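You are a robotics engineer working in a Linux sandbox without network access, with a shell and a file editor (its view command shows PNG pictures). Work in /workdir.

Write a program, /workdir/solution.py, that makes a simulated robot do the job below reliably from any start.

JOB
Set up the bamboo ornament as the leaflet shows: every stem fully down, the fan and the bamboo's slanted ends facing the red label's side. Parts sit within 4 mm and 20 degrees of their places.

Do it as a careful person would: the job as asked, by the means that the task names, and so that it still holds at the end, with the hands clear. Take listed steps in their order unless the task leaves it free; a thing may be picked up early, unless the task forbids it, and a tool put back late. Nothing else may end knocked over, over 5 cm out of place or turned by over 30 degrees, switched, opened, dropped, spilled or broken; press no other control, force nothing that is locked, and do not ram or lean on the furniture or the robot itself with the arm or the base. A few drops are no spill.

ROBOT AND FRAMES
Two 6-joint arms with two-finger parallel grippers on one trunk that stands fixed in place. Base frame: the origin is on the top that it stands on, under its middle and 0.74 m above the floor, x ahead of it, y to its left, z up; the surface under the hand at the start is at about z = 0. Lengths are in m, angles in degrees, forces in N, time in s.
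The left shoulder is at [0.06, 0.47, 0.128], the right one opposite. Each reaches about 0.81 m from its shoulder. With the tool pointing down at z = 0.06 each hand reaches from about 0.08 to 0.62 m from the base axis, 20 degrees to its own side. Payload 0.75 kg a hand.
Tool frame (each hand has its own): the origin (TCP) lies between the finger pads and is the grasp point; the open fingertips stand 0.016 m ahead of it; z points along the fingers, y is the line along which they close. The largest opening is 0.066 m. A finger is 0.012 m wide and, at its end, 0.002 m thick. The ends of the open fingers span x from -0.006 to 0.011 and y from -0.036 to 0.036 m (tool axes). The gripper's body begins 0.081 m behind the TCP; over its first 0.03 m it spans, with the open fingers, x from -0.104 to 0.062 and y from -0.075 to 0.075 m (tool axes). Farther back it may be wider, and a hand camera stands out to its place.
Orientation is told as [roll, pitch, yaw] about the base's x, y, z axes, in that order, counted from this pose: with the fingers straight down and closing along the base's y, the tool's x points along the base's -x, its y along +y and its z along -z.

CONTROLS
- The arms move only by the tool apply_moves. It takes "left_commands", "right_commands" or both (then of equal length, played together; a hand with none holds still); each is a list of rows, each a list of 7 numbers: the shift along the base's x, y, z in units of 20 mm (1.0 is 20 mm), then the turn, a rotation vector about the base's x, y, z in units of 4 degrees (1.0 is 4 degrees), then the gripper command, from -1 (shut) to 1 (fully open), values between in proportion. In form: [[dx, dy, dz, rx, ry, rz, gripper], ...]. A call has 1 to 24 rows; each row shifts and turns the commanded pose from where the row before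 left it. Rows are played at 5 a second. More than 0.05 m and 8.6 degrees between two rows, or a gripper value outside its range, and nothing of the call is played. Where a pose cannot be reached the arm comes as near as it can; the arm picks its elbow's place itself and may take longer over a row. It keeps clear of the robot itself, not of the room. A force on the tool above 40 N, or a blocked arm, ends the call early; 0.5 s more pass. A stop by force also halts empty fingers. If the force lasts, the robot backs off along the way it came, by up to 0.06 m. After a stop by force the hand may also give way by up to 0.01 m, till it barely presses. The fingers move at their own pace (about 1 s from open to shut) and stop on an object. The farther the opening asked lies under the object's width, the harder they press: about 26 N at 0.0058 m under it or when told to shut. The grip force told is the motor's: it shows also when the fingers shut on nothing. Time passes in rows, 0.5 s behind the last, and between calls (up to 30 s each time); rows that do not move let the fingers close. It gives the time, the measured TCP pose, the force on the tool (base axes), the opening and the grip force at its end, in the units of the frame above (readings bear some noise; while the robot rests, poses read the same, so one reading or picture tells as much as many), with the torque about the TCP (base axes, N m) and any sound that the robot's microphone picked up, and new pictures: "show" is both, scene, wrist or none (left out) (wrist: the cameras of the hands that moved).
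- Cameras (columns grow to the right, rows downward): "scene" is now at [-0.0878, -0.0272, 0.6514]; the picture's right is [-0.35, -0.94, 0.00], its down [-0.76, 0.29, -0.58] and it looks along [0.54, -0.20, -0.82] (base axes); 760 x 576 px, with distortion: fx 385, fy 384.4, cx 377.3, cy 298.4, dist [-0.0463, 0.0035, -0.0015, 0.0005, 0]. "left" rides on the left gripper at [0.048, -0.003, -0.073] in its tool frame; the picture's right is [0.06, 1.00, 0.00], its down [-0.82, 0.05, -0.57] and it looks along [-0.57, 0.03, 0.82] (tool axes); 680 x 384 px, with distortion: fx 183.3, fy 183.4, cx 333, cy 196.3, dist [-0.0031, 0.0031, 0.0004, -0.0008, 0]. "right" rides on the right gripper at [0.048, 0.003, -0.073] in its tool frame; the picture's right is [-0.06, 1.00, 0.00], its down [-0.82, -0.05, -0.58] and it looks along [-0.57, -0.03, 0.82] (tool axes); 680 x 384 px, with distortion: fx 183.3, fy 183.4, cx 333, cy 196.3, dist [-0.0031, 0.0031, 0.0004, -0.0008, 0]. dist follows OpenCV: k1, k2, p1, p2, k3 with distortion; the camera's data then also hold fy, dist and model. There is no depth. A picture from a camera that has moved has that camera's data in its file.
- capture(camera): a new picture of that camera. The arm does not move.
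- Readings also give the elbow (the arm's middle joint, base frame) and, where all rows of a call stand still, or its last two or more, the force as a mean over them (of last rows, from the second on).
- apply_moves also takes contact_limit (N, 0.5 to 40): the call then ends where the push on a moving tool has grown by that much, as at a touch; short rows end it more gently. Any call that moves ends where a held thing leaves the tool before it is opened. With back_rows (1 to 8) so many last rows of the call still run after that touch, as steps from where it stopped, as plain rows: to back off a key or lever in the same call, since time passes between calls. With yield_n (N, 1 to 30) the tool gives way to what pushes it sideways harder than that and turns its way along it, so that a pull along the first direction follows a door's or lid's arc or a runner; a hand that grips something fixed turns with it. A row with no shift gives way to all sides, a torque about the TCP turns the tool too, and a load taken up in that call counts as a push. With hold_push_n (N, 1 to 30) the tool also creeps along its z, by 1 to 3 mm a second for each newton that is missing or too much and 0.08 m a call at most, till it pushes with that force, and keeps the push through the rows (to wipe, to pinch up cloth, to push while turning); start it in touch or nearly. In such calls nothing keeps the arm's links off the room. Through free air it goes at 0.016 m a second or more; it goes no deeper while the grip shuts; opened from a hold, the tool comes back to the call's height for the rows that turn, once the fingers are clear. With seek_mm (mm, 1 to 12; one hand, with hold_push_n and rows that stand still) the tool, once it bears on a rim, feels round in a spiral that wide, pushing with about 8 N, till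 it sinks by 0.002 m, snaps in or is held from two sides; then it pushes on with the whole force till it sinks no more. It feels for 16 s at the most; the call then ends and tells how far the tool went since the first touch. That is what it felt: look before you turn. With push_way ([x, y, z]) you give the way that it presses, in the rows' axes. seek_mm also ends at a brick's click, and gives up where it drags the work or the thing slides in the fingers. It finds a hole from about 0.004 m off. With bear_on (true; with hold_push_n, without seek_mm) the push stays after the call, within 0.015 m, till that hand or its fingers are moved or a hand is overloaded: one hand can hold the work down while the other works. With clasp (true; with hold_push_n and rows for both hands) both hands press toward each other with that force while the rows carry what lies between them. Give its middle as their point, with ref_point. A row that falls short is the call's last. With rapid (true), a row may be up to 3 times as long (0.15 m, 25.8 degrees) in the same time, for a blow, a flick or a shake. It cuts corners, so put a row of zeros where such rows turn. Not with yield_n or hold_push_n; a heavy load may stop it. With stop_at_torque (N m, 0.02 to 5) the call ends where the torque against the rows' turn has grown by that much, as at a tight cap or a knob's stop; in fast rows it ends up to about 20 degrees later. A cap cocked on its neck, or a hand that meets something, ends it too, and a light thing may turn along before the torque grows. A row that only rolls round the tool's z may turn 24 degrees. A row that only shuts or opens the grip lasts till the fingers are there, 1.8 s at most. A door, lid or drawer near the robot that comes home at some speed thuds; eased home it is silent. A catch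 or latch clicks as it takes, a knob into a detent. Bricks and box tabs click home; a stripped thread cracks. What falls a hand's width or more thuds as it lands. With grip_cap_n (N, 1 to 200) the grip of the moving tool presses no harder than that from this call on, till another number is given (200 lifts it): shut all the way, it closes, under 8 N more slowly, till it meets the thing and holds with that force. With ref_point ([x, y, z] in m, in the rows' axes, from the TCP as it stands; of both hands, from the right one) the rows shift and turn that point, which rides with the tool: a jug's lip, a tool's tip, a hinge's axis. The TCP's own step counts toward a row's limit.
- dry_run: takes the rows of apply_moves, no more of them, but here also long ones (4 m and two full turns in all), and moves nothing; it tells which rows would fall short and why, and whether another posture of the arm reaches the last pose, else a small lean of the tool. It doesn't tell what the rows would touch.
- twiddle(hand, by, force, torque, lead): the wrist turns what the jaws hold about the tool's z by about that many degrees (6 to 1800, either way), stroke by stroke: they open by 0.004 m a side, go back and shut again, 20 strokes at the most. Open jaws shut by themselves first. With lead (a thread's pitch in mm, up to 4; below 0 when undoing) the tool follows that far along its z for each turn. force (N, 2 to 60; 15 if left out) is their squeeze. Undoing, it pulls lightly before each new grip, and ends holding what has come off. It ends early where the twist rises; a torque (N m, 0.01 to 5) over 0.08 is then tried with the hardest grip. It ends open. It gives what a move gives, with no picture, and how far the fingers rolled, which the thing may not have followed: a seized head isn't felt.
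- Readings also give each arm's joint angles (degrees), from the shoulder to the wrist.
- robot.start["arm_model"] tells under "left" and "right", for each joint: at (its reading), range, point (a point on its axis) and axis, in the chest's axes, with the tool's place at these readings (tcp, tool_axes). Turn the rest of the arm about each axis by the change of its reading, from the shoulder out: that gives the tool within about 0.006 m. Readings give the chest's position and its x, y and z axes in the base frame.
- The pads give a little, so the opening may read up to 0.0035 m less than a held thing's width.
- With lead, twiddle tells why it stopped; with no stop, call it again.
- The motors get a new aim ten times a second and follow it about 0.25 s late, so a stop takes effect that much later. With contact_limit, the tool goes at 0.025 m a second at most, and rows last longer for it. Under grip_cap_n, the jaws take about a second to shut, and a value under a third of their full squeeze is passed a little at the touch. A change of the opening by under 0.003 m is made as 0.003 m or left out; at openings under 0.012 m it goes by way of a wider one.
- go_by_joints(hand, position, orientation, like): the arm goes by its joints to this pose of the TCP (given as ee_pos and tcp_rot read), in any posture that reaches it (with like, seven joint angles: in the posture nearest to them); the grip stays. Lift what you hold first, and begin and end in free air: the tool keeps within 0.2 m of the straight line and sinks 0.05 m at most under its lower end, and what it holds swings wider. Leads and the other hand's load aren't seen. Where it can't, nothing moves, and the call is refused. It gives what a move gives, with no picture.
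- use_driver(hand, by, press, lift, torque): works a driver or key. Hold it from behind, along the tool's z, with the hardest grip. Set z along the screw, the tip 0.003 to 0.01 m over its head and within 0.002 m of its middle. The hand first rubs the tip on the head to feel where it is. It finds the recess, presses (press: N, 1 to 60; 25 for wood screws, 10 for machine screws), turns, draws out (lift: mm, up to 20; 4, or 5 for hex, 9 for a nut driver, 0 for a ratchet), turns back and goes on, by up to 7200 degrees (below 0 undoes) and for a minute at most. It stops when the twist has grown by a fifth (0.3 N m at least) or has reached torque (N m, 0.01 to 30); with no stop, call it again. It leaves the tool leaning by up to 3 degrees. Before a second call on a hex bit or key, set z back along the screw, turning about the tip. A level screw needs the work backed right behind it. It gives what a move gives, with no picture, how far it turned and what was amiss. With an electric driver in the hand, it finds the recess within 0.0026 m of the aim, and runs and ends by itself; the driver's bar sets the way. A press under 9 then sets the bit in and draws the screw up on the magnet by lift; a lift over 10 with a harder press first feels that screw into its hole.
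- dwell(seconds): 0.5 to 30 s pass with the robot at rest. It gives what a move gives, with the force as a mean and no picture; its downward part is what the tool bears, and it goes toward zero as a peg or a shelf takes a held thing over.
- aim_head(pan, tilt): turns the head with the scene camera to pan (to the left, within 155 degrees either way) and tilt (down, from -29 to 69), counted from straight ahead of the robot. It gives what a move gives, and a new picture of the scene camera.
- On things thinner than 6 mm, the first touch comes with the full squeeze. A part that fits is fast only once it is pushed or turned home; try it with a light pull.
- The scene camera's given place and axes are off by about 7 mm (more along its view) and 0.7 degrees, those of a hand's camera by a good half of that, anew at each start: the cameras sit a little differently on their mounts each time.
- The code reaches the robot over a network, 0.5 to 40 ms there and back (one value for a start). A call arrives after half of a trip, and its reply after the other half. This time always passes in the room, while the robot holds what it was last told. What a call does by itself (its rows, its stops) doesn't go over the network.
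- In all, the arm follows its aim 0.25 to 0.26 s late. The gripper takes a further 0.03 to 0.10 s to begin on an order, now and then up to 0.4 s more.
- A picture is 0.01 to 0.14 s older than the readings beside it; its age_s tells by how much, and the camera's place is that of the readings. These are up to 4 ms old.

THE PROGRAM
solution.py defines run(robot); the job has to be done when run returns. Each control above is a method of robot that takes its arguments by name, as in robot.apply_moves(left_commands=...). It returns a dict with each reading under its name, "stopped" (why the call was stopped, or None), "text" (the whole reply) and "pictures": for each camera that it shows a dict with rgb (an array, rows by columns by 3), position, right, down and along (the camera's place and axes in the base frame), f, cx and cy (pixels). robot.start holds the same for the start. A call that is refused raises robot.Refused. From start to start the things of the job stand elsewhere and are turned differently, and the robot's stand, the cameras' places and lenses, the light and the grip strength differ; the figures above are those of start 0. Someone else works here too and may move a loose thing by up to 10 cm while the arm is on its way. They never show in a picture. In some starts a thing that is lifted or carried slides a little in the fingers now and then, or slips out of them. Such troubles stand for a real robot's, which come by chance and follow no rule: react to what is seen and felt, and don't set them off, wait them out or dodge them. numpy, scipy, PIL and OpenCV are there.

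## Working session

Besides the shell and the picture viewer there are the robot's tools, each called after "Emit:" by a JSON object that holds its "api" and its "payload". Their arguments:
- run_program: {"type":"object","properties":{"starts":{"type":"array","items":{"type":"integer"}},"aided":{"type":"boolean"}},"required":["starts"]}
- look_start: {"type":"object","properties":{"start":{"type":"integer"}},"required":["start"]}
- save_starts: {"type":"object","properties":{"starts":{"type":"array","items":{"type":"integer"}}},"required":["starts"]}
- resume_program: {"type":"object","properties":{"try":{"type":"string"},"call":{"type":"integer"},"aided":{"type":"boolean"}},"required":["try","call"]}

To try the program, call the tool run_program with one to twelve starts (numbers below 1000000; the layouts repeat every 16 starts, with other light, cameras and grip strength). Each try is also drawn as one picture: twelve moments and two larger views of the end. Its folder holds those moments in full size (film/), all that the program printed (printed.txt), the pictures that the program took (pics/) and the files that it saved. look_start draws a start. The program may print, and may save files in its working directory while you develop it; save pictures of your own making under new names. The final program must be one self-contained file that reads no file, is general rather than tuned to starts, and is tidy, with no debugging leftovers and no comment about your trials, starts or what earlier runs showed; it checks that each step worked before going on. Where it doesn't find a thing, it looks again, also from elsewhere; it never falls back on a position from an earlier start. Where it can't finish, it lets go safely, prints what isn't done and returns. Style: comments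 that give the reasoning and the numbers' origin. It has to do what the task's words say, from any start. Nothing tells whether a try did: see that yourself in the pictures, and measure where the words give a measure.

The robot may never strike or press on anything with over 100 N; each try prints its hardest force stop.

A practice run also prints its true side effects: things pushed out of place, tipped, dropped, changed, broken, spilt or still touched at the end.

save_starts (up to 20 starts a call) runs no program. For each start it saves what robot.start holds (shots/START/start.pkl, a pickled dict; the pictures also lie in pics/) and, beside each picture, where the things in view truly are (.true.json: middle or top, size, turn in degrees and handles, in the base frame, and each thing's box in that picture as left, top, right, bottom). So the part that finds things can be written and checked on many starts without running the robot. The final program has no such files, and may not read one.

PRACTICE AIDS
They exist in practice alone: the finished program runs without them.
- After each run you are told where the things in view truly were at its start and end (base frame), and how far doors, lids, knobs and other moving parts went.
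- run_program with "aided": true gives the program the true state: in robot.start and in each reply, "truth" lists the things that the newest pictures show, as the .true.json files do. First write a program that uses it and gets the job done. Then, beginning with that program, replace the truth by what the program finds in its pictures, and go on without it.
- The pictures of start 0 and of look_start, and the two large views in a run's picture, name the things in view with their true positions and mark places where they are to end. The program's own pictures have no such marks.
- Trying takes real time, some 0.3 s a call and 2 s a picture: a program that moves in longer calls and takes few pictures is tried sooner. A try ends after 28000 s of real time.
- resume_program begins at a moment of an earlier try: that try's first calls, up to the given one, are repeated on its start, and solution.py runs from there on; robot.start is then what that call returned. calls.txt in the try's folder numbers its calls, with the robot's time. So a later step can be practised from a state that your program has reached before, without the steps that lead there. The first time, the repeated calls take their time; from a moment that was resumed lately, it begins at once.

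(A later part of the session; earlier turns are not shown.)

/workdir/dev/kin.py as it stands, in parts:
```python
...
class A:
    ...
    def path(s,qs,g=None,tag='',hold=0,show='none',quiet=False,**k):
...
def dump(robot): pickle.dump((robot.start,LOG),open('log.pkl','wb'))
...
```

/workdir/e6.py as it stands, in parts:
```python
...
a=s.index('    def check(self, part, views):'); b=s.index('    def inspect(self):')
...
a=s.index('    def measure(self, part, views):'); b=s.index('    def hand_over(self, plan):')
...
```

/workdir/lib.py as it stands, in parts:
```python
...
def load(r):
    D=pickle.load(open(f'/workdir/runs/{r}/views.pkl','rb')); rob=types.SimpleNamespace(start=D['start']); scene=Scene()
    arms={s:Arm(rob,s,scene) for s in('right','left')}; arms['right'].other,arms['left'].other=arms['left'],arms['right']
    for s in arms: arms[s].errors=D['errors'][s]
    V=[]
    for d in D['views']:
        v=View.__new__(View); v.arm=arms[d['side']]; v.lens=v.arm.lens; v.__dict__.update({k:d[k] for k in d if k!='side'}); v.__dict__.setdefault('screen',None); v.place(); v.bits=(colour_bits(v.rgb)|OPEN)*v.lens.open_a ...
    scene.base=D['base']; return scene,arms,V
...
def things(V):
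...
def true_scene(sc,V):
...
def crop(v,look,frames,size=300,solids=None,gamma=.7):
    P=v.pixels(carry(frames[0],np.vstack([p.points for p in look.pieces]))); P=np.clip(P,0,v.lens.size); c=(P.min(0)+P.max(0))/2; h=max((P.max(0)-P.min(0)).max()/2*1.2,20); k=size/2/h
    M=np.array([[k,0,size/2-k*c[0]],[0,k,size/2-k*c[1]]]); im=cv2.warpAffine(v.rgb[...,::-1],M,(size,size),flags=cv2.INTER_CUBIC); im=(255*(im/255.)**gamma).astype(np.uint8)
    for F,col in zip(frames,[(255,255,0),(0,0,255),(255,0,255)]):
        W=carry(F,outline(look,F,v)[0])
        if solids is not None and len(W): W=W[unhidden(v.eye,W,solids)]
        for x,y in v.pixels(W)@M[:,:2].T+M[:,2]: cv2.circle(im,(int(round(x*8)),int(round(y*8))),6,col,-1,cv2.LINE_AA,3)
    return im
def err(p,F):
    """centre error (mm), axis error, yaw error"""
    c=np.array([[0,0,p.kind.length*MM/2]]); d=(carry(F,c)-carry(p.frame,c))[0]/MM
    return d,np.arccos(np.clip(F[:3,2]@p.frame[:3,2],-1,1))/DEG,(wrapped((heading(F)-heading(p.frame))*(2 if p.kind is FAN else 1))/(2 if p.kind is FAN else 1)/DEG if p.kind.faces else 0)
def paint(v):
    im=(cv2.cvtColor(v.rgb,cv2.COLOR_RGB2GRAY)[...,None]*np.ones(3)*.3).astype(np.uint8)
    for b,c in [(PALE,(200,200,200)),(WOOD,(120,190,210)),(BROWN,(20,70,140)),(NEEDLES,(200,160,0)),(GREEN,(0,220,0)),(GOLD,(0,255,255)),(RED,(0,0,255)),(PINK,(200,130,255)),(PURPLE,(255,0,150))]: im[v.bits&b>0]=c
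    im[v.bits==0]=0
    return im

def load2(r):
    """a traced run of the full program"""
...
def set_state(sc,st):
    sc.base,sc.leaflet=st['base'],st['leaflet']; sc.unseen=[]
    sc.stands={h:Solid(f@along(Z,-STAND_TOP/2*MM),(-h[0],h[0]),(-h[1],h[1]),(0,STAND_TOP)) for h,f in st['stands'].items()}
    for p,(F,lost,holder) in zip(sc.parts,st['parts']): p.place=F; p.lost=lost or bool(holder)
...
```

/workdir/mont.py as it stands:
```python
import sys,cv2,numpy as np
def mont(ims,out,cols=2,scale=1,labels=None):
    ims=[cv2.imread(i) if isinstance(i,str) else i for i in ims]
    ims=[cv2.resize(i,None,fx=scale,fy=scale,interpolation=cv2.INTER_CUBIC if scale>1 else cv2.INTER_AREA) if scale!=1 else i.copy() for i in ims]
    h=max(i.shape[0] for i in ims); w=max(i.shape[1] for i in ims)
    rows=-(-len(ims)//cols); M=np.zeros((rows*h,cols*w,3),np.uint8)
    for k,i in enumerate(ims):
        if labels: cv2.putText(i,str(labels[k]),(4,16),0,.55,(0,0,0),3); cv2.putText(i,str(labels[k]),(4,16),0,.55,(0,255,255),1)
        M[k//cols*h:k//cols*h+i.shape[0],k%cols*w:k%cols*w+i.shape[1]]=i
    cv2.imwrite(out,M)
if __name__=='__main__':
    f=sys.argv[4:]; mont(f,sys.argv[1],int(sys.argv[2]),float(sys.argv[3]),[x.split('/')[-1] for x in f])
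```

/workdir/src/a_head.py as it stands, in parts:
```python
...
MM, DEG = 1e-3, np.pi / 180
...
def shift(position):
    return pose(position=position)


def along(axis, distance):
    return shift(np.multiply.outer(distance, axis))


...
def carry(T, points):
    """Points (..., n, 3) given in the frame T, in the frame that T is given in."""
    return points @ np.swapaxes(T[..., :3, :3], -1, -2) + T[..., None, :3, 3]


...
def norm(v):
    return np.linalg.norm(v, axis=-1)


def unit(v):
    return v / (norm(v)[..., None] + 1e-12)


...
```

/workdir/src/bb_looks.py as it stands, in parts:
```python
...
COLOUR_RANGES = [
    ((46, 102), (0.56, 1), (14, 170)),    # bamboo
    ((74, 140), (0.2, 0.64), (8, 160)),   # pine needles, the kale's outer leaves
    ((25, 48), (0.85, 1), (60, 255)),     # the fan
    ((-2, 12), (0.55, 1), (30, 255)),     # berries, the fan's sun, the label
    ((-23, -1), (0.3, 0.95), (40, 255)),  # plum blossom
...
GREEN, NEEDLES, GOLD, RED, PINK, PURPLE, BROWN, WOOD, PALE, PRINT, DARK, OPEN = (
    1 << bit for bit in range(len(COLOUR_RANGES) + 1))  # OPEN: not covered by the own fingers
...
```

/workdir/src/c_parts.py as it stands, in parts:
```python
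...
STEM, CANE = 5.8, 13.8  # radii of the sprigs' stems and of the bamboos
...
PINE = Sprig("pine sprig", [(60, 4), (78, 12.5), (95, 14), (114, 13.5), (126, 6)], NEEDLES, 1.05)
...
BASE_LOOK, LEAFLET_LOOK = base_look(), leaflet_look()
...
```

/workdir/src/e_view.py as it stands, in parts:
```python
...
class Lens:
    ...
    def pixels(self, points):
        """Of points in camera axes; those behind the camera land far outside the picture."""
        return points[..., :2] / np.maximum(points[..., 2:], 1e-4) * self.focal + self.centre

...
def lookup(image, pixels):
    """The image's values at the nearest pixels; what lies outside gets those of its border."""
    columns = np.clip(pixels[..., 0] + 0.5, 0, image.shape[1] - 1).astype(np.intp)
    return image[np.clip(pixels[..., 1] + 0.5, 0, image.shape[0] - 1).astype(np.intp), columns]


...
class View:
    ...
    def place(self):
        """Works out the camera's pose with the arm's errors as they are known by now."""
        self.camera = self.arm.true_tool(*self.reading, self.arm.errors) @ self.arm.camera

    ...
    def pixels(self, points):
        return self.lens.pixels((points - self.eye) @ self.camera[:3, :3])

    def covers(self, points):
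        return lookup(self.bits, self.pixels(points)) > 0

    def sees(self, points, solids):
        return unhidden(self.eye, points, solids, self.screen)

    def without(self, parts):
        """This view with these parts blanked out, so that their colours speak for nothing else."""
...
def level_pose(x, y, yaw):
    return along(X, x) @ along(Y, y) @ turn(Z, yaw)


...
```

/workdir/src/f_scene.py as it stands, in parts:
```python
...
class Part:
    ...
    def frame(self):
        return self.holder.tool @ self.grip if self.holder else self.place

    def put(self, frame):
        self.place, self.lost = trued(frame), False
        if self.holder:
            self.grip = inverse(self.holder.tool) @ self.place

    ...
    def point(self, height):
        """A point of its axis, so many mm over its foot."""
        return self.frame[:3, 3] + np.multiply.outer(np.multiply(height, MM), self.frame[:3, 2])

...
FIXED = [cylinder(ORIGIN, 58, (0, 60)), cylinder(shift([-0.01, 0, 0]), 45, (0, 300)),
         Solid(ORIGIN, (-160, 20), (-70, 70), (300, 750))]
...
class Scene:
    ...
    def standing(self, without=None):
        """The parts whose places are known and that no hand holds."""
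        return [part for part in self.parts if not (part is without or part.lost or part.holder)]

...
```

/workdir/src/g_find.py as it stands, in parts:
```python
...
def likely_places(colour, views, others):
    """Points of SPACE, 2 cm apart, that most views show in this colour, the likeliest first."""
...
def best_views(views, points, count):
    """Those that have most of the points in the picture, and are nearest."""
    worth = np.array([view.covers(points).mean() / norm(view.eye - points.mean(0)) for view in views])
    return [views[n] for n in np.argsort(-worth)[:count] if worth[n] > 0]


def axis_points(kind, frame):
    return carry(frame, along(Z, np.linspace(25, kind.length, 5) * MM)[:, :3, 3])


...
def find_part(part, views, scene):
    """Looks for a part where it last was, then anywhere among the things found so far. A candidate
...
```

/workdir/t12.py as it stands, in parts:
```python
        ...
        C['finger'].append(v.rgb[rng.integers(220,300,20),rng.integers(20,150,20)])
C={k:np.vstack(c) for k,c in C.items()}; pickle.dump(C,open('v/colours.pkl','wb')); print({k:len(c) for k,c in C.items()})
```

```bash
cd /workdir && sed -n 1,32p runs/015_start52/log.txt | cut -c1-220; cat sv.py; cat t15.py
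```

```text
[0 c0 cpu3 r73281] survey 
[96 c23 cpu11 r73394] take_stock 15
    find tall bamboo 15 0.72/528 [315.7 131.    5.5] [-0.  0.  1.]
    find middle bamboo 15 0.66/473 [315.8  21.7   5.9] [ 0. -0.  1.]
    find pine sprig 15 0.77/232 [ 305.5 -368.2    4.1] [-0.1 -0.1  1. ]
    find pine sprig 15 0.72/216 [ 214.3 -424.9   13.7] [ 0.8 -0.5 -0. ]
    find short bamboo 15 0.66/389 [316.4  76.8   5.5] [-0. -0.  1.]
    find plum blossom sprig 15 0.74/212 [ 227.9 -372.4    7.2] [ 0. -0.  1.]
    find berry sprig 15 1.04/181 [ 225.  -299.8    5.4] [ 0. -0.  1.]
    find gold fan 15 0.65/186 [244.9  34.6   3. ] [-0.1  0.   1. ]
    find kale rosette 15 1.04/169 [143.9  29.9   1.7] [-0. -0.  1.]
    find pine sprig 18 0.86/209 [ 214.5 -424.5   14.3] [ 0.8 -0.5 -0. ]
    find pine sprig 18 None None None
    find pine sprig 19 None None None
    find pine sprig 20 None None None
    find pine sprig 21 None None None
    find pine sprig 22 None None None
     take_stock -> 
       short bamboo [315.4  76.4   5.4] [ 0. -0.  1.] -140 
       middle bamboo [316.3  21.2   5.3] [-0. -0.  1.] -22 
       tall bamboo [314.9 131.    5.4] [0. 0. 1.] -55 
       pine sprig [ 215.1 -424.7   14.2] [ 0.8 -0.5 -0. ] 58 
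       pine sprig LOST 
       berry sprig [ 225.  -299.8    4.3] [ 0. -0.  1.] 72 
       plum blossom sprig [ 228.3 -372.3    5.4] [ 0. -0.  1.] -68 
       gold fan [240.4  36.1   6.4] [0. 0. 1.] 130 
       kale rosette [143.8  29.8   1.9] [-0. -0.  1.] 26 
       stands [((83, 64), array([280.3,  75.6])), ((64, 64), array([ 264.3, -333.7]))] leaflet (array([ 430.9, -183.3]), -103)
     survey -> ([0.42, 0.47, 0.46, 0.4, 0.34, 0.48, 0.63, 0.28, 0.4, 0.23, 0.39, 0.4, 0.3, 0.28, 0.36], array([ 239.3, -145.4]), np.float64(117.09066826028796), [array([-1.2, -0.1,  0.2,  4.3, -0.2, -0.6]), array([-0.4, 
[180 c35 cpu53 r73596] fill ================ 0 short bamboo
     first_grasp -> cost inf
[180 c35 cpu54 r73597] recover ('TROUBLE', Trouble('no way was found to take the short bamboo'), [0.0661, 0.0661])
from lib import *
D,sc,arms,V=load2(sys.argv[1]); ns=list(map(int,sys.argv[2:]))
mont([(255*(V[n].rgb[...,::-1]/255.)**.8).astype(np.uint8) for n in ns],'v/a.png',3 if len(ns)>4 else 2,1,[f'{n} {V[n].arm.side} t{V[n].t}' for n in ns])
from lib import *
for r in (RUNS if len(sys.argv)<2 else [x for x in RUNS if x[-2:] in sys.argv]):
    sc,arms,V=loadc(r); true_scene(sc,V); S=[v for v in V if v.tag=='survey']; t0=time.time(); o=[]
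    me=Scene(); me.base=sc.base; me.leaflet=sc.leaflet
    for part in sorted(me.parts,key=lambda p:-p.kind.length):
        k=part.kind; f=find_part(part,S,me)
        if f is None: o.append(k.name[:4]+' none'); continue
        if f.merit>.8*k.plain: part.put(f.frame)
        p=min([p for p in sc.parts if p.kind is k],key=lambda p:norm(p.point(50)-f.frame[:3,3])); d,t,y=err(p,f.frame)
        o.append('%s %.0f/%.0f/%.0f [%.2f]'%(k.name[:4],norm(d),t,y,f.merit))
    t1=time.time(); find_stands(S,me)
    print(r[-2:],'; '.join(o),'%.1fs %.1fs'%(t1-t0,time.time()-t1),[(h,dv(s.frame,sc.stands[h].frame)[[0,1,5]].round().tolist() if h in sc.stands else '?') for h,s in me.stands.items()])
```

```bash
cd /workdir && cat src/e_view.py | sed -n 1,130p; cat > t58.py <<'E'
from lib import *
D,sc,arms,V=load2('015_start52')
set_state(sc,V[22].state)
print([(p.kind.name,p.lost) for p in sc.parts])
views=V[0:22]
rest=[v.without(sc.standing()) for v in views]
pl=likely_places(PINE.colour,rest,sc.things()+FIXED)
print(len(pl)); print((pl[:20]/MM).round())
F=level_pose(.3035,-.3705,0)@along(Z,.005)
ims=[]
for v in best_views(views,axis_points(PINE,F),8):
    ims.append(crop(v,PINE.look,[F],240))
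    w=copy(v); w.rgb=paint(v)[...,::-1]; ims.append(crop(w,PINE.look,[F],240,gamma=1))
mont(ims,'v/a.png',6,1)
E
python t58.py
```

```text
# ---------------------------------------------------------------- pictures

class Lens:
    """A hand camera, with its pictures' distortion taken out."""

    def __init__(self, picture):
        self.focal = np.array([picture["f"], picture.get("fy", picture["f"])])
        self.centre = np.array([picture["cx"], picture["cy"]])
        self.size = np.array(picture["rgb"].shape[1::-1])
        matrix = np.diag([*self.focal, 1.0])
        matrix[:2, 2] = self.centre
        self.maps = cv2.initUndistortRectifyMap(matrix, np.array(picture.get("dist", [0.0] * 5)),
                                                None, matrix, tuple(self.size), cv2.CV_32FC1)

    def straightened(self, rgb):
        return cv2.remap(np.ascontiguousarray(rgb), *self.maps, cv2.INTER_CUBIC)

    def pixels(self, points):
        """Of points in camera axes; those behind the camera land far outside the picture."""
        return points[..., :2] / np.maximum(points[..., 2:], 1e-4) * self.focal + self.centre

    def rays(self, pixels):
        return np.concatenate([(pixels - self.centre) / self.focal, np.ones_like(pixels[..., :1])], -1)

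    def open_area(self, camera, opening):
        """The pixels that the hand's own fingers do not cover, with 2 mm to spare."""
        area = np.ones(self.size[::-1], np.uint8)
        area[(self.maps[0] < 2) | (self.maps[0] > self.size[0] - 3)
             | (self.maps[1] < 2) | (self.maps[1] > self.size[1] - 3)] = 0
        for side in (-1, 1):
            corners = np.array([(x * MM, side * (opening / 2 + y * MM), (z + 2.5) * MM)
                                for z, x0, x1, thick in FINGER[:-1] for x in (x0 - 1, x1 + 1)
                                for y in (-1.5, thick + 1.5)])
            finger = self.pixels(carry(inverse(camera), corners))
            # Its carriage, too near the lens to project, fills the picture's lower corner.
            border, root = (side > 0) * self.size[0], finger[finger[:, 1].argmax(), 0]
            carriage = [(border, 0.44 * self.size[1]), (border, self.size[1]), (root, self.size[1])]
            cv2.fillConvexPoly(area, cv2.convexHull(np.vstack([finger, carriage]).astype(np.int32)), 0)
        return area


def lookup(image, pixels):
    """The image's values at the nearest pixels; what lies outside gets those of its border."""
    columns = np.clip(pixels[..., 0] + 0.5, 0, image.shape[1] - 1).astype(np.intp)
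    return image[np.clip(pixels[..., 1] + 0.5, 0, image.shape[0] - 1).astype(np.intp), columns]


def unhidden(eyes, points, solids, balls=None):
    """Whether nothing lies between each eye (..., 3) and each point (n, 3)."""
    toward = eyes[..., None, :] - points
    length = norm(toward)[..., None]
    steps = np.minimum(np.r_[4, 8, 13:60:7, 62:250:12] * MM, length - 25 * MM)
    probes = points[:, None] + steps[..., None] * (toward / length)[..., None, :]
    return gaps(probes, 0.0, solids, balls).min(-1) > 0


class View:
    """A picture of a hand camera, with the arm's reading at that time."""

    def __init__(self, arm, reply):
        self.arm, self.lens, self.reading = arm, arm.lens, arm.reading
        self.rgb = self.lens.straightened(reply["pictures"][arm.side]["rgb"])
        self.opening, self.screen = arm.width, arm.other.screen()
        self.bits = colour_bits(self.rgb) | OPEN
        self.bits *= self.lens.open_area(arm.camera, self.opening)
        self.place()

    def place(self):
        """Works out the camera's pose with the arm's errors as they are known by now."""
        self.camera = self.arm.true_tool(*self.reading, self.arm.errors) @ self.arm.camera

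    @property
    def eye(self):
        return self.camera[:3, 3]

    def pixels(self, points):
        return self.lens.pixels((points - self.eye) @ self.camera[:3, :3])

    def covers(self, points):
        return lookup(self.bits, self.pixels(points)) > 0

    def sees(self, points, solids):
        return unhidden(self.eye, points, solids, self.screen)

    def without(self, parts):
        """This view with these parts blanked out, so that their colours speak for nothing else."""
        rest = copy(self)
        rest.bits = self.bits.copy()
        for part in parts:
            for piece in part.kind.look.pieces:
                points = carry(inverse(self.camera) @ part.frame, piece.points)
                points = points[points[:, 2] > 20 * MM]
                if len(points) > 2:
                    hull = cv2.convexHull(self.lens.pixels(points).round().astype(np.int32))
                    spare = (2 * MM + 2 * piece.rough) * self.lens.focal[0] / points[:, 2].mean() + 1
                    cv2.fillConvexPoly(rest.bits, hull, 0)
                    cv2.polylines(rest.bits, [hull], True, 0, int(2 * spare))
        return rest

    def edges_of(self, things):
        """A picture that is 1 along the smooth outlines of these things (look, frame)."""
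        image = np.zeros(self.bits.shape, np.uint8)
        for look, frame in things:
            for piece in look.pieces:
                points = carry(inverse(self.camera) @ frame, piece.points)
                if piece.rough < MM and points[:, 2].min() > 20 * MM:
                    hull = cv2.convexHull((8 * self.lens.pixels(points)).round().astype(np.int32))
                    cv2.polylines(image, [hull], True, 1, 2, shift=3)
        return image

    def on_level(self, pixels, z):
        """Where the rays through these pixels meet a level plane."""
        rays = self.lens.rays(pixels) @ self.camera[:3, :3].T
        return self.eye + rays * (z - self.eye[2]) / np.minimum(rays[..., 2:], -1e-3)


# ---------------------------------------------------------------- the base's holes

def dark_spots(rgb):
    """The outlines (32 pixels each, to a fraction) of dark ellipses on a bright ground."""
    grey = rgb.astype(np.float32).mean(2)
    ground = cv2.morphologyEx(grey, cv2.MORPH_CLOSE, np.ones((51, 51), np.uint8))
    dark = ((grey < 0.62 * ground) & (ground > 110)).astype(np.uint8)
    angle = np.linspace(0, 2 * np.pi, 32, endpoint=False)
    circle, across = np.c_[np.cos(angle), np.sin(angle)], np.arange(-2, 3.01, 0.25)
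    spots = []
    for contour in cv2.findContours(dark, cv2.RETR_LIST, cv2.CHAIN_APPROX_NONE)[0]:
        if len(contour) < 7:
            continue
        middle, sizes, slant = cv2.fitEllipse(contour)
[('short bamboo', True), ('middle bamboo', False), ('tall bamboo', False), ('pine sprig', False), ('pine sprig', True), ('berry sprig', False), ('plum blossom sprig', False), ('gold fan', False), ('kale rosette', False)]
6
[[ 300. -370.  116.]
 [ 310. -370.   92.]
 [ 270.   20.  140.]
 [ 290. -380.  104.]
 [ 300. -380.   80.]
 [ 290. -360.  104.]]
```

View /workdir/v/a.png

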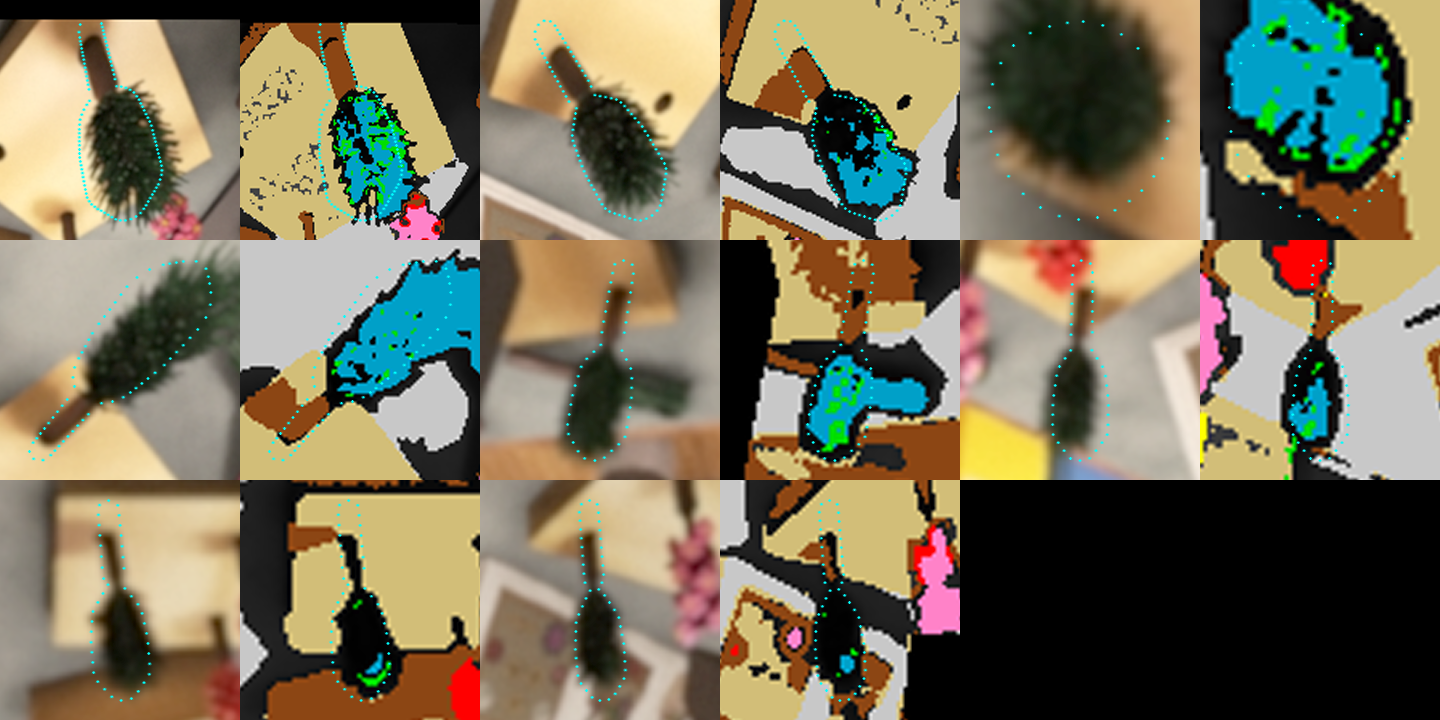

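```bash
cd /workdir && ls runs | tr '\n' ' '; cat dev/util.py; cat > t59.py <<'E'
from lib import *
# per run/camera: colours of base top, and of each part's head, from survey views and the end-of-survey state
out={}
for r in sorted(glob.glob('runs/01[1-5]_*')):
    if not os.path.exists(r+'/views.pkl'): continue
    try: D,sc,arms,V=load2(r[5:])
    except Exception as e: print(r,e); continue
    n=[i for i,d in enumerate(D['views']) if d['tag'] in('survey','take_stock')]
    n=[i for i,j in enumerate(n) if i==j]
    if len(n)+1>=len(V) or 'state' not in D['views'][0]: continue
    set_state(sc,V[len(n)].state)
    if r.endswith('52'): sc.parts[4].put(level_pose(.3035,-.3705,0)@along(Z,.005)); sc.parts[0].lost=False
    rows={}
    for i in n:
        v=V[i]; rgb=cv2.GaussianBlur(v.rgb.astype(np.float32),(3,3),.6)
        def add(name,P,N,solids):
            ok=v.covers(P)&v.sees(P,solids)&((unit(v.eye-P)*N).sum(1)>.6)
            if ok.any(): rows.setdefault((name,v.arm.side),[]).append(np.c_[lookup(rgb,v.pixels(P[ok])),norm(P[ok]-v.eye),np.full(ok.sum(),i)])
        L=BASE_LOOK; s=L.sections==1
        add('top',carry(sc.base,L.points[s].astype(float)),Z,sc.things(base=False))
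        for p in sc.standing():
            L=p.kind.look; s=(L.good&p.kind.colour>0)&(L.sections>0)
            add(p.kind.name.split()[-1] if 'bamboo' in p.kind.name else p.kind.name.split()[0],carry(p.frame,L.points[s].astype(float)),unit(L.areas[s])@p.frame[:3,:3].T,sc.things(p))
            if p.kind.stem==STEM:
                s=(L.sections==0)&(L.points[:,2]>.03); add('stem',carry(p.frame,L.points[s].astype(float)),unit(L.areas[s])@p.frame[:3,:3].T,sc.things(p))
    out[r[5:]]={k:np.vstack(x) for k,x in rows.items()}
    V.c.clear()
pickle.dump(out,open('v/colours.pkl','wb')); print(list(out))
E
time python t59.py
```

```text
002_start8 004_start0 005_start0 006_start10 006_start3 006_start8 007_start0 007_start15 008_start32 008_start33 008_start34 008_start35 008_start36 008_start37 008_start38 008_start39 009_start40 009_start41 009_start42 009_start43 009_start44 009_start45 009_start46 009_start47 010_start0 010_start3 011_start0 011_start15 012_start0 012_start15 013_start1 013_start15 013_start6 013_start7 014_start1 014_start15 014_start7 015_start48 015_start50 015_start51 015_start52 015_start53 015_start56 015_start57 015_start58 015_start60 015_start61 015_start62 015_start91 016_start57 016_start58 
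# ======== development helpers
import pickle, time, os
np.set_printoptions(precision=1,suppress=True,linewidth=200)
LOGF=None
def log(*a):
    global LOGF
    if LOGF is None: LOGF=open('log.txt','w')
    print(*a,file=LOGF,flush=True)
KINDS={'short bamboo':SHORT,'middle bamboo':MIDDLE,'tall bamboo':TALL,'pine sprig':PINE,'berry sprig':BERRY,'plum blossom sprig':PLUM,'gold fan':FAN,'purple kale rosette':KALE}
TRUE_LEN={PINE:128,BERRY:118,PLUM:125,KALE:76,FAN:90}
def truth_frame(t,off=np.zeros(3)):
    k=KINDS[t['name']]; R=turn(Z,t.get('yaw',0)*DEG)@turn(X,t.get('tilt',0)*DEG*(t.get('tilt',0)>30))
    return shift(np.array(t['centre'])+off)@R@along(Z,-TRUE_LEN.get(k,k.length)*MM/2)
def dv(T0,T1): return difference(T0,T1)/([MM]*3+[DEG]*3)
['012_start0', '012_start15', '013_start1', '013_start15', '013_start6', '013_start7', '015_start48', '015_start50', '015_start51', '015_start52', '015_start53', '015_start56', '015_start57', '015_start58', '015_start60', '015_start61', '015_start62', '015_start91']
real	0m19.938s
user	0m18.240s
sys	0m1.818s
```

```bash
cd /workdir && cat > t60.py <<'E'
from lib import *
out=pickle.load(open('v/colours.pkl','rb'))
def hsv(c):
    h=cv2.cvtColor(c[None,:,:3].astype(np.float32),cv2.COLOR_RGB2HSV)[0]; h[:,0]=(h[:,0]+120)%360-120; return h
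def hit(h,bit):
    lo,hi=np.array(COLOUR_RANGES[int(np.log2(bit))]).T; return ((h>=lo)&(h<=hi)).all(1).mean()
B=dict(bamboo=GREEN,pine=NEEDLES,gold=GOLD,berry=RED,plum=PINK,kale=PURPLE,stem=BROWN)
for r,rows in out.items():
    for s in 'right','left':
        t=rows.get(('top',s)); t=t[t[:,:3].max(1)<250]; w=np.median(t[:,:3]/t[:,1:2],0)
        o='%s %s top %.2f %.2f v%3.0f sat%.2f|'%(r[-2:],s[0],w[0],w[2],np.median(t[:,1]),1-len(t)/len(rows[('top',s)]))
        for k,b in B.items():
            if (k,s) in rows: o+=' %s %.2f'%(k[:4],hit(hsv(rows[k,s]),b))
        if ('pine',s) in rows: o+=' | pine hsv %s'%np.median(hsv(rows['pine',s])*[1,100,1],0).round()
        print(o)
E
python t60.py
```

```text
t0 r top 1.07 0.87 v213 sat0.60| bamb 0.90 pine 0.89 gold 0.56 berr 0.81 plum 0.77 kale 0.82 stem 0.82 | pine hsv [107.  35.  70.]
t0 l top 1.14 0.87 v211 sat0.45| bamb 1.00 pine 0.63 gold 0.28 berr 0.95 plum 0.47 kale 0.66 stem 0.91 | pine hsv [81. 44. 58.]
15 r top 1.13 0.83 v204 sat0.00| bamb 0.89 pine 0.81 gold 0.00 berr 1.00 plum 0.67 kale 0.83 stem 0.82 | pine hsv [89. 42. 46.]
15 l top 1.12 0.86 v207 sat0.07| bamb 1.00 pine 0.97 gold 0.58 berr 0.93 plum 0.70 kale 0.79 stem 0.88 | pine hsv [96. 42. 35.]
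t1 r top 1.08 0.88 v211 sat0.37| bamb 0.83 pine 0.88 gold 0.59 berr 0.98 plum 0.86 kale 0.85 stem 0.84 | pine hsv [106.  38.  65.]
t1 l top 1.06 0.90 v207 sat0.16| bamb 0.96 pine 0.69 gold 0.42 berr 1.00 plum 0.81 kale 0.70 stem 0.32 | pine hsv [106.  32.  62.]
15 r top 1.14 0.82 v198 sat0.00| bamb 0.96 pine 0.85 gold 0.00 berr 0.97 plum 0.65 kale 0.80 stem 0.86 | pine hsv [90. 44. 34.]
15 l top 1.13 0.84 v206 sat0.10| bamb 0.97 pine 0.83 gold 0.68 berr 0.95 plum 0.64 kale 0.87 stem 0.72 | pine hsv [90. 40. 39.]
t6 r top 1.06 0.95 v209 sat0.00| bamb 0.50 pine 0.80 gold 0.09 berr 0.98 plum 0.68 kale 0.76 stem 0.49 | pine hsv [121.  30.  47.]
t6 l top 1.03 0.93 v229 sat0.41| bamb 0.91 pine 0.71 gold 0.30 berr 0.93 plum 0.93 kale 0.79 stem 0.37 | pine hsv [118.  27.  47.]
t7 r top 1.08 0.87 v218 sat0.38| bamb 0.93 pine 0.82 gold 0.30 berr 0.93 plum 0.72 kale 0.81 stem 0.96 | pine hsv [90. 40. 91.]
t7 l top 1.13 0.87 v218 sat0.65| bamb 1.00 pine 0.78 gold 0.24 berr 0.98 plum 0.62 kale 0.87 stem 0.86 | pine hsv [86. 40. 63.]
48 r top 1.07 0.88 v203 sat0.00| bamb 0.92 pine 0.93 gold 0.62 berr 0.92 plum 0.73 kale 0.81 stem 0.85 | pine hsv [105.  36.  61.]
48 l top 1.05 0.91 v215 sat0.00| bamb 1.00 pine 0.65 gold 0.00 berr 0.91 plum 0.84 kale 0.77 stem 0.67 | pine hsv [104.  36.  68.]
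50 r top 1.03 0.91 v211 sat0.00| bamb 0.74 pine 0.88 berr 1.00 plum 0.75 kale 0.74 stem 0.51 | pine hsv [114.  36.  43.]
50 l top 1.08 0.87 v227 sat0.22| bamb 0.87 pine 0.69 berr 0.78 plum 0.28 kale 0.78 stem 0.63 | pine hsv [84. 38. 36.]
51 r top 1.06 0.89 v213 sat0.16| bamb 0.94 pine 0.92 gold 0.63 berr 0.90 plum 0.76 kale 0.83 stem 0.81 | pine hsv [97. 40. 53.]
51 l top 1.06 0.89 v224 sat0.30| bamb 0.97 pine 0.76 gold 0.04 berr 0.82 plum 0.58 kale 0.82 stem 0.77 | pine hsv [82. 31. 55.]
52 r top 1.09 0.87 v211 sat0.01| bamb 0.76 pine 0.71 gold 0.28 berr 0.95 plum 0.76 kale 0.69 stem 0.59 | pine hsv [88. 42. 33.]
52 l top 1.09 0.84 v180 sat0.00| bamb 0.99 pine 0.34 gold 0.31 berr 0.91 plum 0.65 kale 0.80 stem 0.59 | pine hsv [70. 47. 26.]
53 r top 1.01 0.91 v226 sat0.14| bamb 0.81 pine 0.80 gold 0.21 berr 0.92 plum 0.83 kale 0.66 stem 0.40 | pine hsv [117.  34.  42.]
53 l top 1.05 0.88 v222 sat0.23| bamb 0.94 pine 0.79 gold 0.38 berr 0.94 plum 0.57 kale 0.87 stem 0.48 | pine hsv [102.  33.  60.]
56 r top 1.02 0.97 v212 sat0.00| bamb 0.77 pine 0.83 gold 0.27 berr 0.87 plum 0.53 kale 0.70 stem 0.41 | pine hsv [127.  32.  55.]
56 l top 1.02 0.95 v192 sat0.92| bamb 0.91 pine 0.66 gold 0.19 berr 0.82 plum 0.91 kale 0.72 stem 0.07 | pine hsv [129.  32.  55.]
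57 r top 1.04 0.94 v229 sat0.28| bamb 0.87 pine 0.92 gold 0.53 berr 0.97 plum 0.77 kale 0.82 stem 0.80 | pine hsv [114.  37.  67.]
57 l top 1.00 0.94 v232 sat0.00| bamb 0.93 pine 0.58 gold 0.00 berr 0.86 plum 0.88 kale 0.82 stem 0.26 | pine hsv [108.  31.  82.]
58 r top 1.08 0.93 v218 sat0.12| bamb 0.89 pine 0.85 gold 0.57 berr 0.99 plum 0.88 kale 0.81 stem 0.86 | pine hsv [96. 40. 80.]
58 l top 1.04 0.88 v235 sat0.39| bamb 0.94 pine 0.82 gold 0.00 berr 0.92 plum 0.66 kale 0.77 stem 0.73 | pine hsv [100.  36.  78.]
60 r top 1.07 0.88 v204 sat0.00| bamb 0.89 pine 0.88 gold 0.00 berr 0.93 plum 0.40 kale 0.91 stem 0.87 | pine hsv [93. 40. 45.]
60 l top 1.08 0.88 v213 sat0.22| bamb 0.88 pine 0.42 gold 0.17 berr 0.89 plum 0.53 kale 0.88 stem 0.33 | pine hsv [63. 34. 42.]
61 r top 1.06 0.87 v209 sat0.01| bamb 0.91 pine 0.93 gold 0.36 berr 0.84 plum 0.75 kale 0.76 stem 0.79 | pine hsv [102.  42.  40.]
61 l top 1.03 0.90 v226 sat0.08| bamb 0.91 pine 0.91 gold 0.03 berr 0.89 plum 0.77 kale 0.72 stem 0.65 | pine hsv [106.  36.  55.]
62 r top 1.06 0.91 v208 sat0.00| bamb 0.93 pine 0.88 gold 0.57 berr 0.99 plum 0.63 kale 0.75 stem 0.71 | pine hsv [110.  35.  37.]
62 l top 1.08 0.88 v221 sat0.18| bamb 0.92 pine 0.76 gold 0.12 berr 0.97 plum 0.77 kale 0.83 stem 0.84 | pine hsv [88. 31. 28.]
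91 r top 1.05 0.92 v219 sat0.00| bamb 0.92 pine 0.90 gold 0.39 berr 0.93 plum 1.00 kale 0.86 stem 0.67 | pine hsv [113.  35.  62.]
91 l top 1.00 0.95 v236 sat0.23| bamb 0.89 pine 0.87 gold 0.17 berr 0.89 plum 0.96 kale 0.89 stem 0.37 | pine hsv [124.  32.  67.]
```

```bash
cd /workdir && cat > t61.py <<'E'
from lib import *
out=pickle.load(open('v/colours.pkl','rb'))
def hsv(c):
    h=cv2.cvtColor(c[None,:,:3].astype(np.float32),cv2.COLOR_RGB2HSV)[0]; h[:,0]=(h[:,0]+120)%360-120; return h
B=dict(bamboo=GREEN,pine=NEEDLES,gold=GOLD,berry=RED,plum=PINK,kale=PURPLE,stem=BROWN)
for wb in 0,1:
  print('wb',wb)
  for k,b in B.items():
    H=[];M=[]
    for r,rows in out.items():
        for s in 'right','left':
            t=rows.get(('top',s)); t=t[t[:,:3].max(1)<250]; w=np.median(t[:,:3]/t[:,1:2],0)
            if (k,s) in rows:
                c=rows[k,s]; c=c[c[:,3]<.4]
                if len(c)>30: h=hsv(c[:,:3]*((np.array([1.07,1,.89])/w) if wb else 1)); H.append(h); M.append(np.median(h,0))
    H=np.vstack(H)*[1,100,1]; print(k,COLOUR_RANGES[int(np.log2(b))],'\n   ',*[np.percentile(H[:,i],[3,10,25,50,75,90,97]).round().astype(int) for i in range(3)],'sd of medians',np.std(M,0)*[1,100,1])
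E
python t61.py
```

```text
wb 0
bamboo ((46, 102), (0.56, 1), (14, 170)) 
    [62 69 80 87 91 94 97] [49 58 68 73 76 78 81] [ 42  51  62  73  87 115 157] sd of medians [ 3.4  2.6 11.3]
pine ((74, 140), (0.2, 0.64), (8, 160)) 
    [ 44  82  94 105 115 124 130] [19 27 33 38 44 49 57] [ 16  25  34  50  68  87 111] sd of medians [13.1  4.  12.4]
gold ((25, 48), (0.85, 1), (60, 255)) 
    [25 28 30 36 43 49 55] [39 57 70 83 94 98 99] [ 99 112 140 176 223 250 255] sd of medians [ 5.   7.5 37.6]
berry ((-2, 12), (0.55, 1), (30, 255)) 
    [ 1  1  2  3  4  6 10] [49 70 78 84 88 91 95] [ 88 115 151 199 226 244 252] sd of medians [ 0.8  2.2 22.5]
plum ((-23, -1), (0.3, 0.95), (40, 255)) 
    [-27 -20 -13  -8  -1   9  17] [23 35 44 54 63 71 81] [ 62  82 117 162 201 226 246] sd of medians [ 6.   6.3 22.5]
kale ((-80, -22), (0.3, 1), (25, 255)) 
    [-59 -48 -40 -34 -29 -23 100] [14 26 51 60 63 66 69] [ 40  51  73 131 174 200 214] sd of medians [ 5.2  2.7 18.2]
stem ((10, 29), (0.33, 0.85), (18, 175)) 
    [12 16 17 19 22 28 78] [24 31 38 47 60 70 79] [ 33  43  54  81 113 139 165] sd of medians [ 2.3  6.8 17. ]
wb 1
bamboo ((46, 102), (0.56, 1), (14, 170)) 
    [62 67 80 87 91 94 96] [49 58 69 73 75 77 80] [ 42  51  62  73  87 115 157] sd of medians [ 3.1  2.  11.3]
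pine ((74, 140), (0.2, 0.64), (8, 160)) 
    [ 45  86  97 104 110 114 118] [20 28 33 38 43 49 56] [ 16  25  34  50  68  87 111] sd of medians [ 7.1  3.3 12.4]
gold ((25, 48), (0.85, 1), (60, 255)) 
    [26 28 30 36 43 49 54] [37 56 70 83 94 98 99] [ 99 112 138 173 223 247 259] sd of medians [ 4.1  7.5 39.3]
berry ((-2, 12), (0.55, 1), (30, 255)) 
    [ 1  2  2  3  4  5 10] [50 71 79 84 88 91 94] [ 89 117 151 199 227 241 253] sd of medians [ 0.5  1.6 22.7]
plum ((-23, -1), (0.3, 0.95), (40, 255)) 
    [-22 -17 -13  -8  -1   9  17] [25 36 44 53 62 70 80] [ 61  82 117 163 201 228 244] sd of medians [ 3.7  5.4 23.5]
kale ((-80, -22), (0.3, 1), (25, 255)) 
    [-53 -46 -40 -34 -31 -25  96] [12 26 52 60 63 66 68] [ 39  51  72 130 176 201 216] sd of medians [ 2.3  2.  18.3]
stem ((10, 29), (0.33, 0.85), (18, 175)) 
    [15 16 17 19 22 27 75] [28 34 39 47 61 70 78] [ 34  43  55  81 114 139 166] sd of medians [ 1.5  4.6 16.8]
```

```bash
cd /workdir && sed -n 130,228p src/e_view.py; cat par.sh; cat t38.py | head -50
```

```text
        middle, sizes, slant = cv2.fitEllipse(contour)
        half = np.array(sizes) / 2
        if not (0.6 < half[0] and half[1] < min(45, half[0] / 0.3)
                and 0.8 < cv2.contourArea(contour) / (np.pi * half.prod()) < 1.15
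                and lookup(dark, np.array(middle))):
            continue
        axes = turn(Z, slant * DEG)[:2, :2]
        rim, outward = circle * half @ axes.T + middle, unit(circle / half @ axes.T)
        line = rim[:, None] + outward[:, None] * across[:, None]
        rise = np.diff(map_coordinates(grey, line[..., ::-1].transpose(2, 0, 1), order=1), axis=1)
        weight = np.maximum(rise, 0) ** 2 + 1e-9
        spots.append(rim + outward * (weight @ (across[1:] - 0.125) / weight.sum(1))[:, None])
    return spots


def find_holes(view):
    """Looks for the base's pattern of holes in one view. Gives the numbers of the holes found
    and the pixels of their middles, or None. The camera's pose may be some degrees off."""
    spots = []
    for outline in dark_spots(view.rgb):
        rim = view.on_level(outline, BASE_TOP * MM)[:, :2]
        if norm(rim - view.eye[:2]).max() < 0.7:
            fit = np.linalg.lstsq(np.c_[2 * rim, np.ones(len(rim))], (rim ** 2).sum(1), rcond=None)[0]
            radii = norm(rim - fit[:2])
            if 4 * MM < radii.mean() < 19 * MM and radii.std() < 0.17 * radii.mean():
                spots.append((*fit[:2], radii.mean()))
    if len(spots) < 5:
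        return None
    spots = np.array(spots)
    seen, model = spots[:, :2] @ [1, 1j], HOLES @ [1, 1j]
    alike = np.abs(np.log(spots[:, 2, None] / HOLE_RADII)) < 0.38
    # Any two spots taken for any two holes fix a turn, a scale and a shift; the best one wins.
    i, k = np.nonzero(alike)
    a, b = np.triu_indices(len(i), 1)
    usable = np.abs(model[k[a]] - model[k[b]]) > 50 * MM
    a, b = a[usable], b[usable]
    factor = (seen[i[a]] - seen[i[b]]) / (model[k[a]] - model[k[b]])
    usable = np.abs(np.abs(factor) - 1) < 0.25
    if not usable.any():
        return None
    a, factor = a[usable], factor[usable]
    guess = seen[i[a], None] + factor[:, None] * (model - model[k[a], None])
    apart = np.where(alike, np.abs(guess[:, None] - seen[:, None]), 1)
    best = apart[np.minimum(apart.min(1), 9 * MM).sum(1).argmin()]
    holes = np.flatnonzero(best.min(0) < 7 * MM)
    if len(holes) < 6:
        return None
    middles = spots[best.argmin(0)[holes], :2]
    return holes, view.pixels(np.c_[middles, np.full(len(holes), BASE_TOP * MM)])


def level_pose(x, y, yaw):
    return along(X, x) @ along(Y, y) @ turn(Z, yaw)


def base_from_holes(view, holes, pixels):
    """(x, y, yaw) of the base as one view has it."""
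    seen, model = view.on_level(pixels, BASE_TOP * MM)[:, :2] @ [1, 1j], HOLES[holes] @ [1, 1j]
    yaw = np.angle(np.vdot(model - model.mean(), seen - seen.mean()))
    middle = seen.mean() - np.exp(1j * yaw) * model.mean()
    return np.array([middle.real, middle.imag, yaw])


def calibrate(arms, sightings):
    """Fits both arms' errors and the base's place to views of its holes: [(view, holes, pixels)].
    Gives the base's pose and how badly each view fits (about 1 is usual)."""
    count = len(Arm.ERROR_SIZES)
    sizes = np.r_[Arm.ERROR_SIZES, Arm.ERROR_SIZES, 0.05, 0.05, 0.5]
    start = np.r_[arms[0].errors, arms[1].errors, base_from_holes(*sightings[-1])]
    # Besides the pixels' own noise, each view may be off as a whole by what the model leaves out.
    whiteners = []
    for view, _, pixels in sightings:
        points = carry(inverse(view.camera), view.on_level(pixels, BASE_TOP * MM))
        nudges = twist(np.diag([0.4 * MM] * 3 + [0.12 * DEG] * 3))
        effects = (view.lens.pixels(carry(nudges, points)) - pixels).reshape(6, -1)
        spread = effects.T @ effects + 0.15 ** 2 * np.eye(pixels.size)
        whiteners.append(np.linalg.inv(np.linalg.cholesky(spread)))

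    def misfits(x):
        mouths = carry(level_pose(*x[-3:]), HOLE_MOUTHS)
        result = [None] * len(sightings)
        for arm, errors in zip(arms, (x[:count], x[count:-3])):
            own = [n for n, sighting in enumerate(sightings) if sighting[0].arm is arm]
            if own:
                joints, tools = map(np.array, zip(*(sightings[n][0].reading for n in own)))
                cameras = arm.true_tool(joints, tools, errors) @ arm.mount @ twist(errors[9:])
                for n, seen in zip(own, arm.lens.pixels(carry(inverse(cameras), mouths))):
                    _, holes, pixels = sightings[n]
                    result[n] = whiteners[n] @ (seen[holes] - pixels).ravel()
        return result

    def residuals(x):
        return np.concatenate(misfits(x) + [x[:-3] / sizes[:-3]])

    x = least_squares(residuals, start, x_scale=sizes, loss="soft_l1", f_scale=2, max_nfev=40).x
    arms[0].errors, arms[1].errors = x[:count], x[count:-3]
    return level_pose(*x[-3:]), np.array([np.sqrt(np.mean(m ** 2)) for m in misfits(x)])


(OMP_NUM_THREADS=1 OPENBLAS_NUM_THREADS=1 python $1 32 33 34 35 36 37 38 39 $2 > /tmp/a.txt 2>&1 & OMP_NUM_THREADS=1 OPENBLAS_NUM_THREADS=1 python $1 40 41 42 43 44 45 46 47 $2 > /tmp/b.txt 2>&1; wait; cat /tmp/a.txt /tmp/b.txt)
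# refit every traced sight with the new fitter
from lib import *
from t32 import zoom
TL={PINE:128,BERRY:118,PLUM:125,KALE:76}
def truth_err(k,F,v,sc):
    T=v.truth; b=[t for t in T if t['name']=='ornament base']
    c=[t for t in T if KINDS.get(t['name']) is k]
    if b: sc.off=sc.base[:3,3]-np.array(b[0]['centre'])*[1,1,0]
    if not c: return np.full(3,np.nan),np.nan
    mine=carry(F,np.array([[0,0,TL.get(k,k.length)*MM/2]]))[0]; t=min(c,key=lambda t:norm(t['centre']+sc.off-mine))
    return (t['centre']+sc.off-mine)/MM, t.get('tilt',0)-np.arccos(min(1,F[2,2]))/DEG
def guess_of(f):
    g=Guess(f['guess'],f['pivot'],0,0); g.spread=f['spread']; return g
def cases(r,upto,tags,names=None):
    D,sc,arms,V=load2(r)
    for n,f in enumerate(D['fits'][:upto]):
        if f['tag'] not in tags or f['name']=='block' or (names and names not in f['name']): continue
        f,vs=fit_views(D,V,n); k=kind_of(f['name']); set_state(sc,max(vs,key=lambda v:v.n).state)
        me=min((p for p in sc.parts if p.kind is k),key=lambda p:norm(p.place[:3,3]-f['guess'][:3,3]) if p.place is not None else 9)
        if abs(np.linalg.det(f['guess'][:3,:3])-1)>1e-3: continue
        yield n,f,vs,k,sc,me
if __name__=='__main__':
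  ims=[];lab=[]; show=set(map(int,sys.argv[4:]))
  for n,f,vs,k,sc,me in cases(sys.argv[1],int(sys.argv[2]),('insert','pick'),sys.argv[3]):
    if show and n not in show: continue
    t=time.time(); fit=Fitter(k.look,guess_of(f),vs,sc.things(me),sc.looks(me)).locate(sc.rng); t=time.time()-t
    e0,t0=truth_err(k,f['frame'],vs[-1],sc); e1,t1=truth_err(k,fit.frame,vs[-1],sc)
    print(n,f['name'][:6],f['tag'][:4],'old %.2f'%f['support'],e0,'%.1f'%t0,'new %.2f/%d m%.2f'%(fit.support,fit.count,fit.merit),e1,'%.1f'%t1,'foot moved',(fit.frame[:3,3]-f['frame'][:3,3])/MM,'%.2fs'%t)
    if show:
      for v in vs[:2]: ims.append(zoom(v,k.look,[(k.look,fit.frame)],carry(fit.frame,np.array([[0,0,.03]]))[0],45)); lab.append(f'fit{n} v{v.n}')
  if ims: mont(ims,'v/a.png',4,1,lab)
```

```bash
cd /workdir && cp -r src src_old5 && cat > t62.py <<'E'
# inventory benchmark on traced runs: all survey views, and the first round only
from lib import *
R=['012_start0','012_start15','013_start1','013_start6','013_start7']+['015_start%d'%s for s in(48,50,51,52,53,56,57,58,60,61,62,91)]
half=int(sys.argv[1]); step=int(sys.argv[2])
tot=[]
for r in R[half::2]:
    D,sc,arms,V=load2(r); S=[V[i] for i,d in enumerate(D['views']) if d['tag']=='survey']
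    set_state(sc,D['views'][len(S)+12]['state']); sc.base=D['views'][len(S)]['state']['base']
    if 'balance' in globals():
        for a in arms.values(): balance(a.lens,[v for v in S if v.arm is a],sc.base)
        for v in S: v.place()
    b=[t for v in S for t in v.truth or [] if t['name']=='ornament base'][0]; sc.T=shift(sc.base[:3,3]-np.array(b['centre'])*[1,1,0]); lf=sc.leaflet
    true_scene(sc,S); t0=time.time(); o=[]; S=S[::step]
    me=Scene(); me.base=sc.base; me.leaflet=lf
    for part in sorted(me.parts,key=lambda p:-p.kind.length):
        k=part.kind; f=find_part(part,S,me)
        if f is None: o.append(k.name[:4]+' none'); tot.append((0,0)); continue
        if f.merit>.62*k.plain: part.put(f.frame)
        p=min([p for p in sc.parts if p.kind is k],key=lambda p:norm(p.point(50)-f.frame[:3,3])); d,t,y=err(p,f.frame)
        good=norm(d)<10 and t<15; tot.append((good,f.merit/k.plain))
        if not good or f.merit<.8*k.plain: o.append('%s %.0f/%.0f/%.0f [%.2f]'%(k.name[:4],norm(d),t,y,f.merit/k.plain))
    print(r[-2:],'; '.join(o),'%.1fs'%(time.time()-t0),flush=True)
tot=np.array(tot); print('good %d/%d  mean merit %.3f  false accepted %d'%(tot[:,0].sum(),len(tot),tot[tot[:,0]>0,1].mean(),((tot[:,0]==0)&(tot[:,1]>.62)).sum()))
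E
cat > par2.sh <<'E'
s=$1; shift
(OMP_NUM_THREADS=1 OPENBLAS_NUM_THREADS=1 python $s 0 "$@" > /tmp/a.txt 2>&1 & OMP_NUM_THREADS=1 OPENBLAS_NUM_THREADS=1 python $s 1 "$@" > /tmp/b.txt 2>&1; wait; cat /tmp/a.txt /tmp/b.txt)
E
time bash par2.sh t62.py 1; time bash par2.sh t62.py 3
```

```text
t0  15.4s
t1  16.7s
t7 kale 1/36/0 [0.92] 13.6s
50 midd 1/1/-4 [0.71]; gold none 16.8s
52 pine 2/0/0 [0.70]; pine none 13.3s
56 pine 7/7/0 [0.75] 17.7s
58  14.5s
61  16.1s
91 kale 2/93/0 [0.84] 9.5s
good 77/81  mean merit 0.994  false accepted 2
15  11.1s
t6 pine none; gold 5/0/0 [0.69] 14.9s
48  14.9s
51  14.2s
53 pine 8/174/0 [0.89]; shor 2/0/-0 [0.63]; gold none 14.2s
57  12.7s
60 tall 2/0/1 [0.78]; midd 2/0/-0 [0.79]; shor 2/0/0 [0.49] 18.8s
Traceback (most recent call last):
  File "/workdir/t62.py", line 8, in <module>
    set_state(sc,D['views'][len(S)+12]['state']); sc.base=D['views'][len(S)]['state']['base']
                 ~~~~~~~~~~^^^^^^^^^^^
IndexError: list index out of range
t0 kale none 6.7s
t1 midd 8/179/141 [0.56]; shor 4/1/78 [0.43]; plum none 8.4s
t7 tall 111/0/-48 [0.43]; shor 14/21/1 [0.75]; kale 32/98/0 [0.46] 8.6s
50 plum none 6.6s
52 pine 16/2/0 [0.56]; pine 3/3/0 [0.76]; gold 273/77/25 [0.52] 10.2s
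56 pine none; shor 18/32/146 [0.25]; gold 683/47/-14 [0.28] 8.5s
58 gold none 6.8s
61 tall 92/178/44 [0.51]; pine none; shor none 4.1s
91 kale 2/93/0 [0.83] 3.7s
good 64/81  mean merit 1.001  false accepted 2
15 tall 110/0/106 [0.52]; gold none 10.0s
t6 pine 0/0/0 [0.73]; pine 63/174/0 [0.68] 12.4s
48 shor none; kale none 6.0s
51 midd 56/20/-135 [0.72]; shor none 6.2s
53 tall 109/0/117 [0.42]; midd 1/1/1 [0.77]; pine none; shor 11/7/175 [0.34]; kale 11/35/0 [0.61] 5.4s
57 pine 14/12/0 [0.89]; shor 9/0/5 [0.76] 7.5s
60 tall 112/1/-116 [0.38]; midd 2/0/-1 [0.79]; shor none 4.9s
Traceback (most recent call last):
  File "/workdir/t62.py", line 8, in <module>
    set_state(sc,D['views'][len(S)+12]['state']); sc.base=D['views'][len(S)]['state']['base']
                 ~~~~~~~~~~^^^^^^^^^^^
IndexError: list index out of range
real	2m22.653s
user	4m4.863s
sys	0m2.239s

real	1m11.122s
user	2m6.873s
sys	0m1.766s
```

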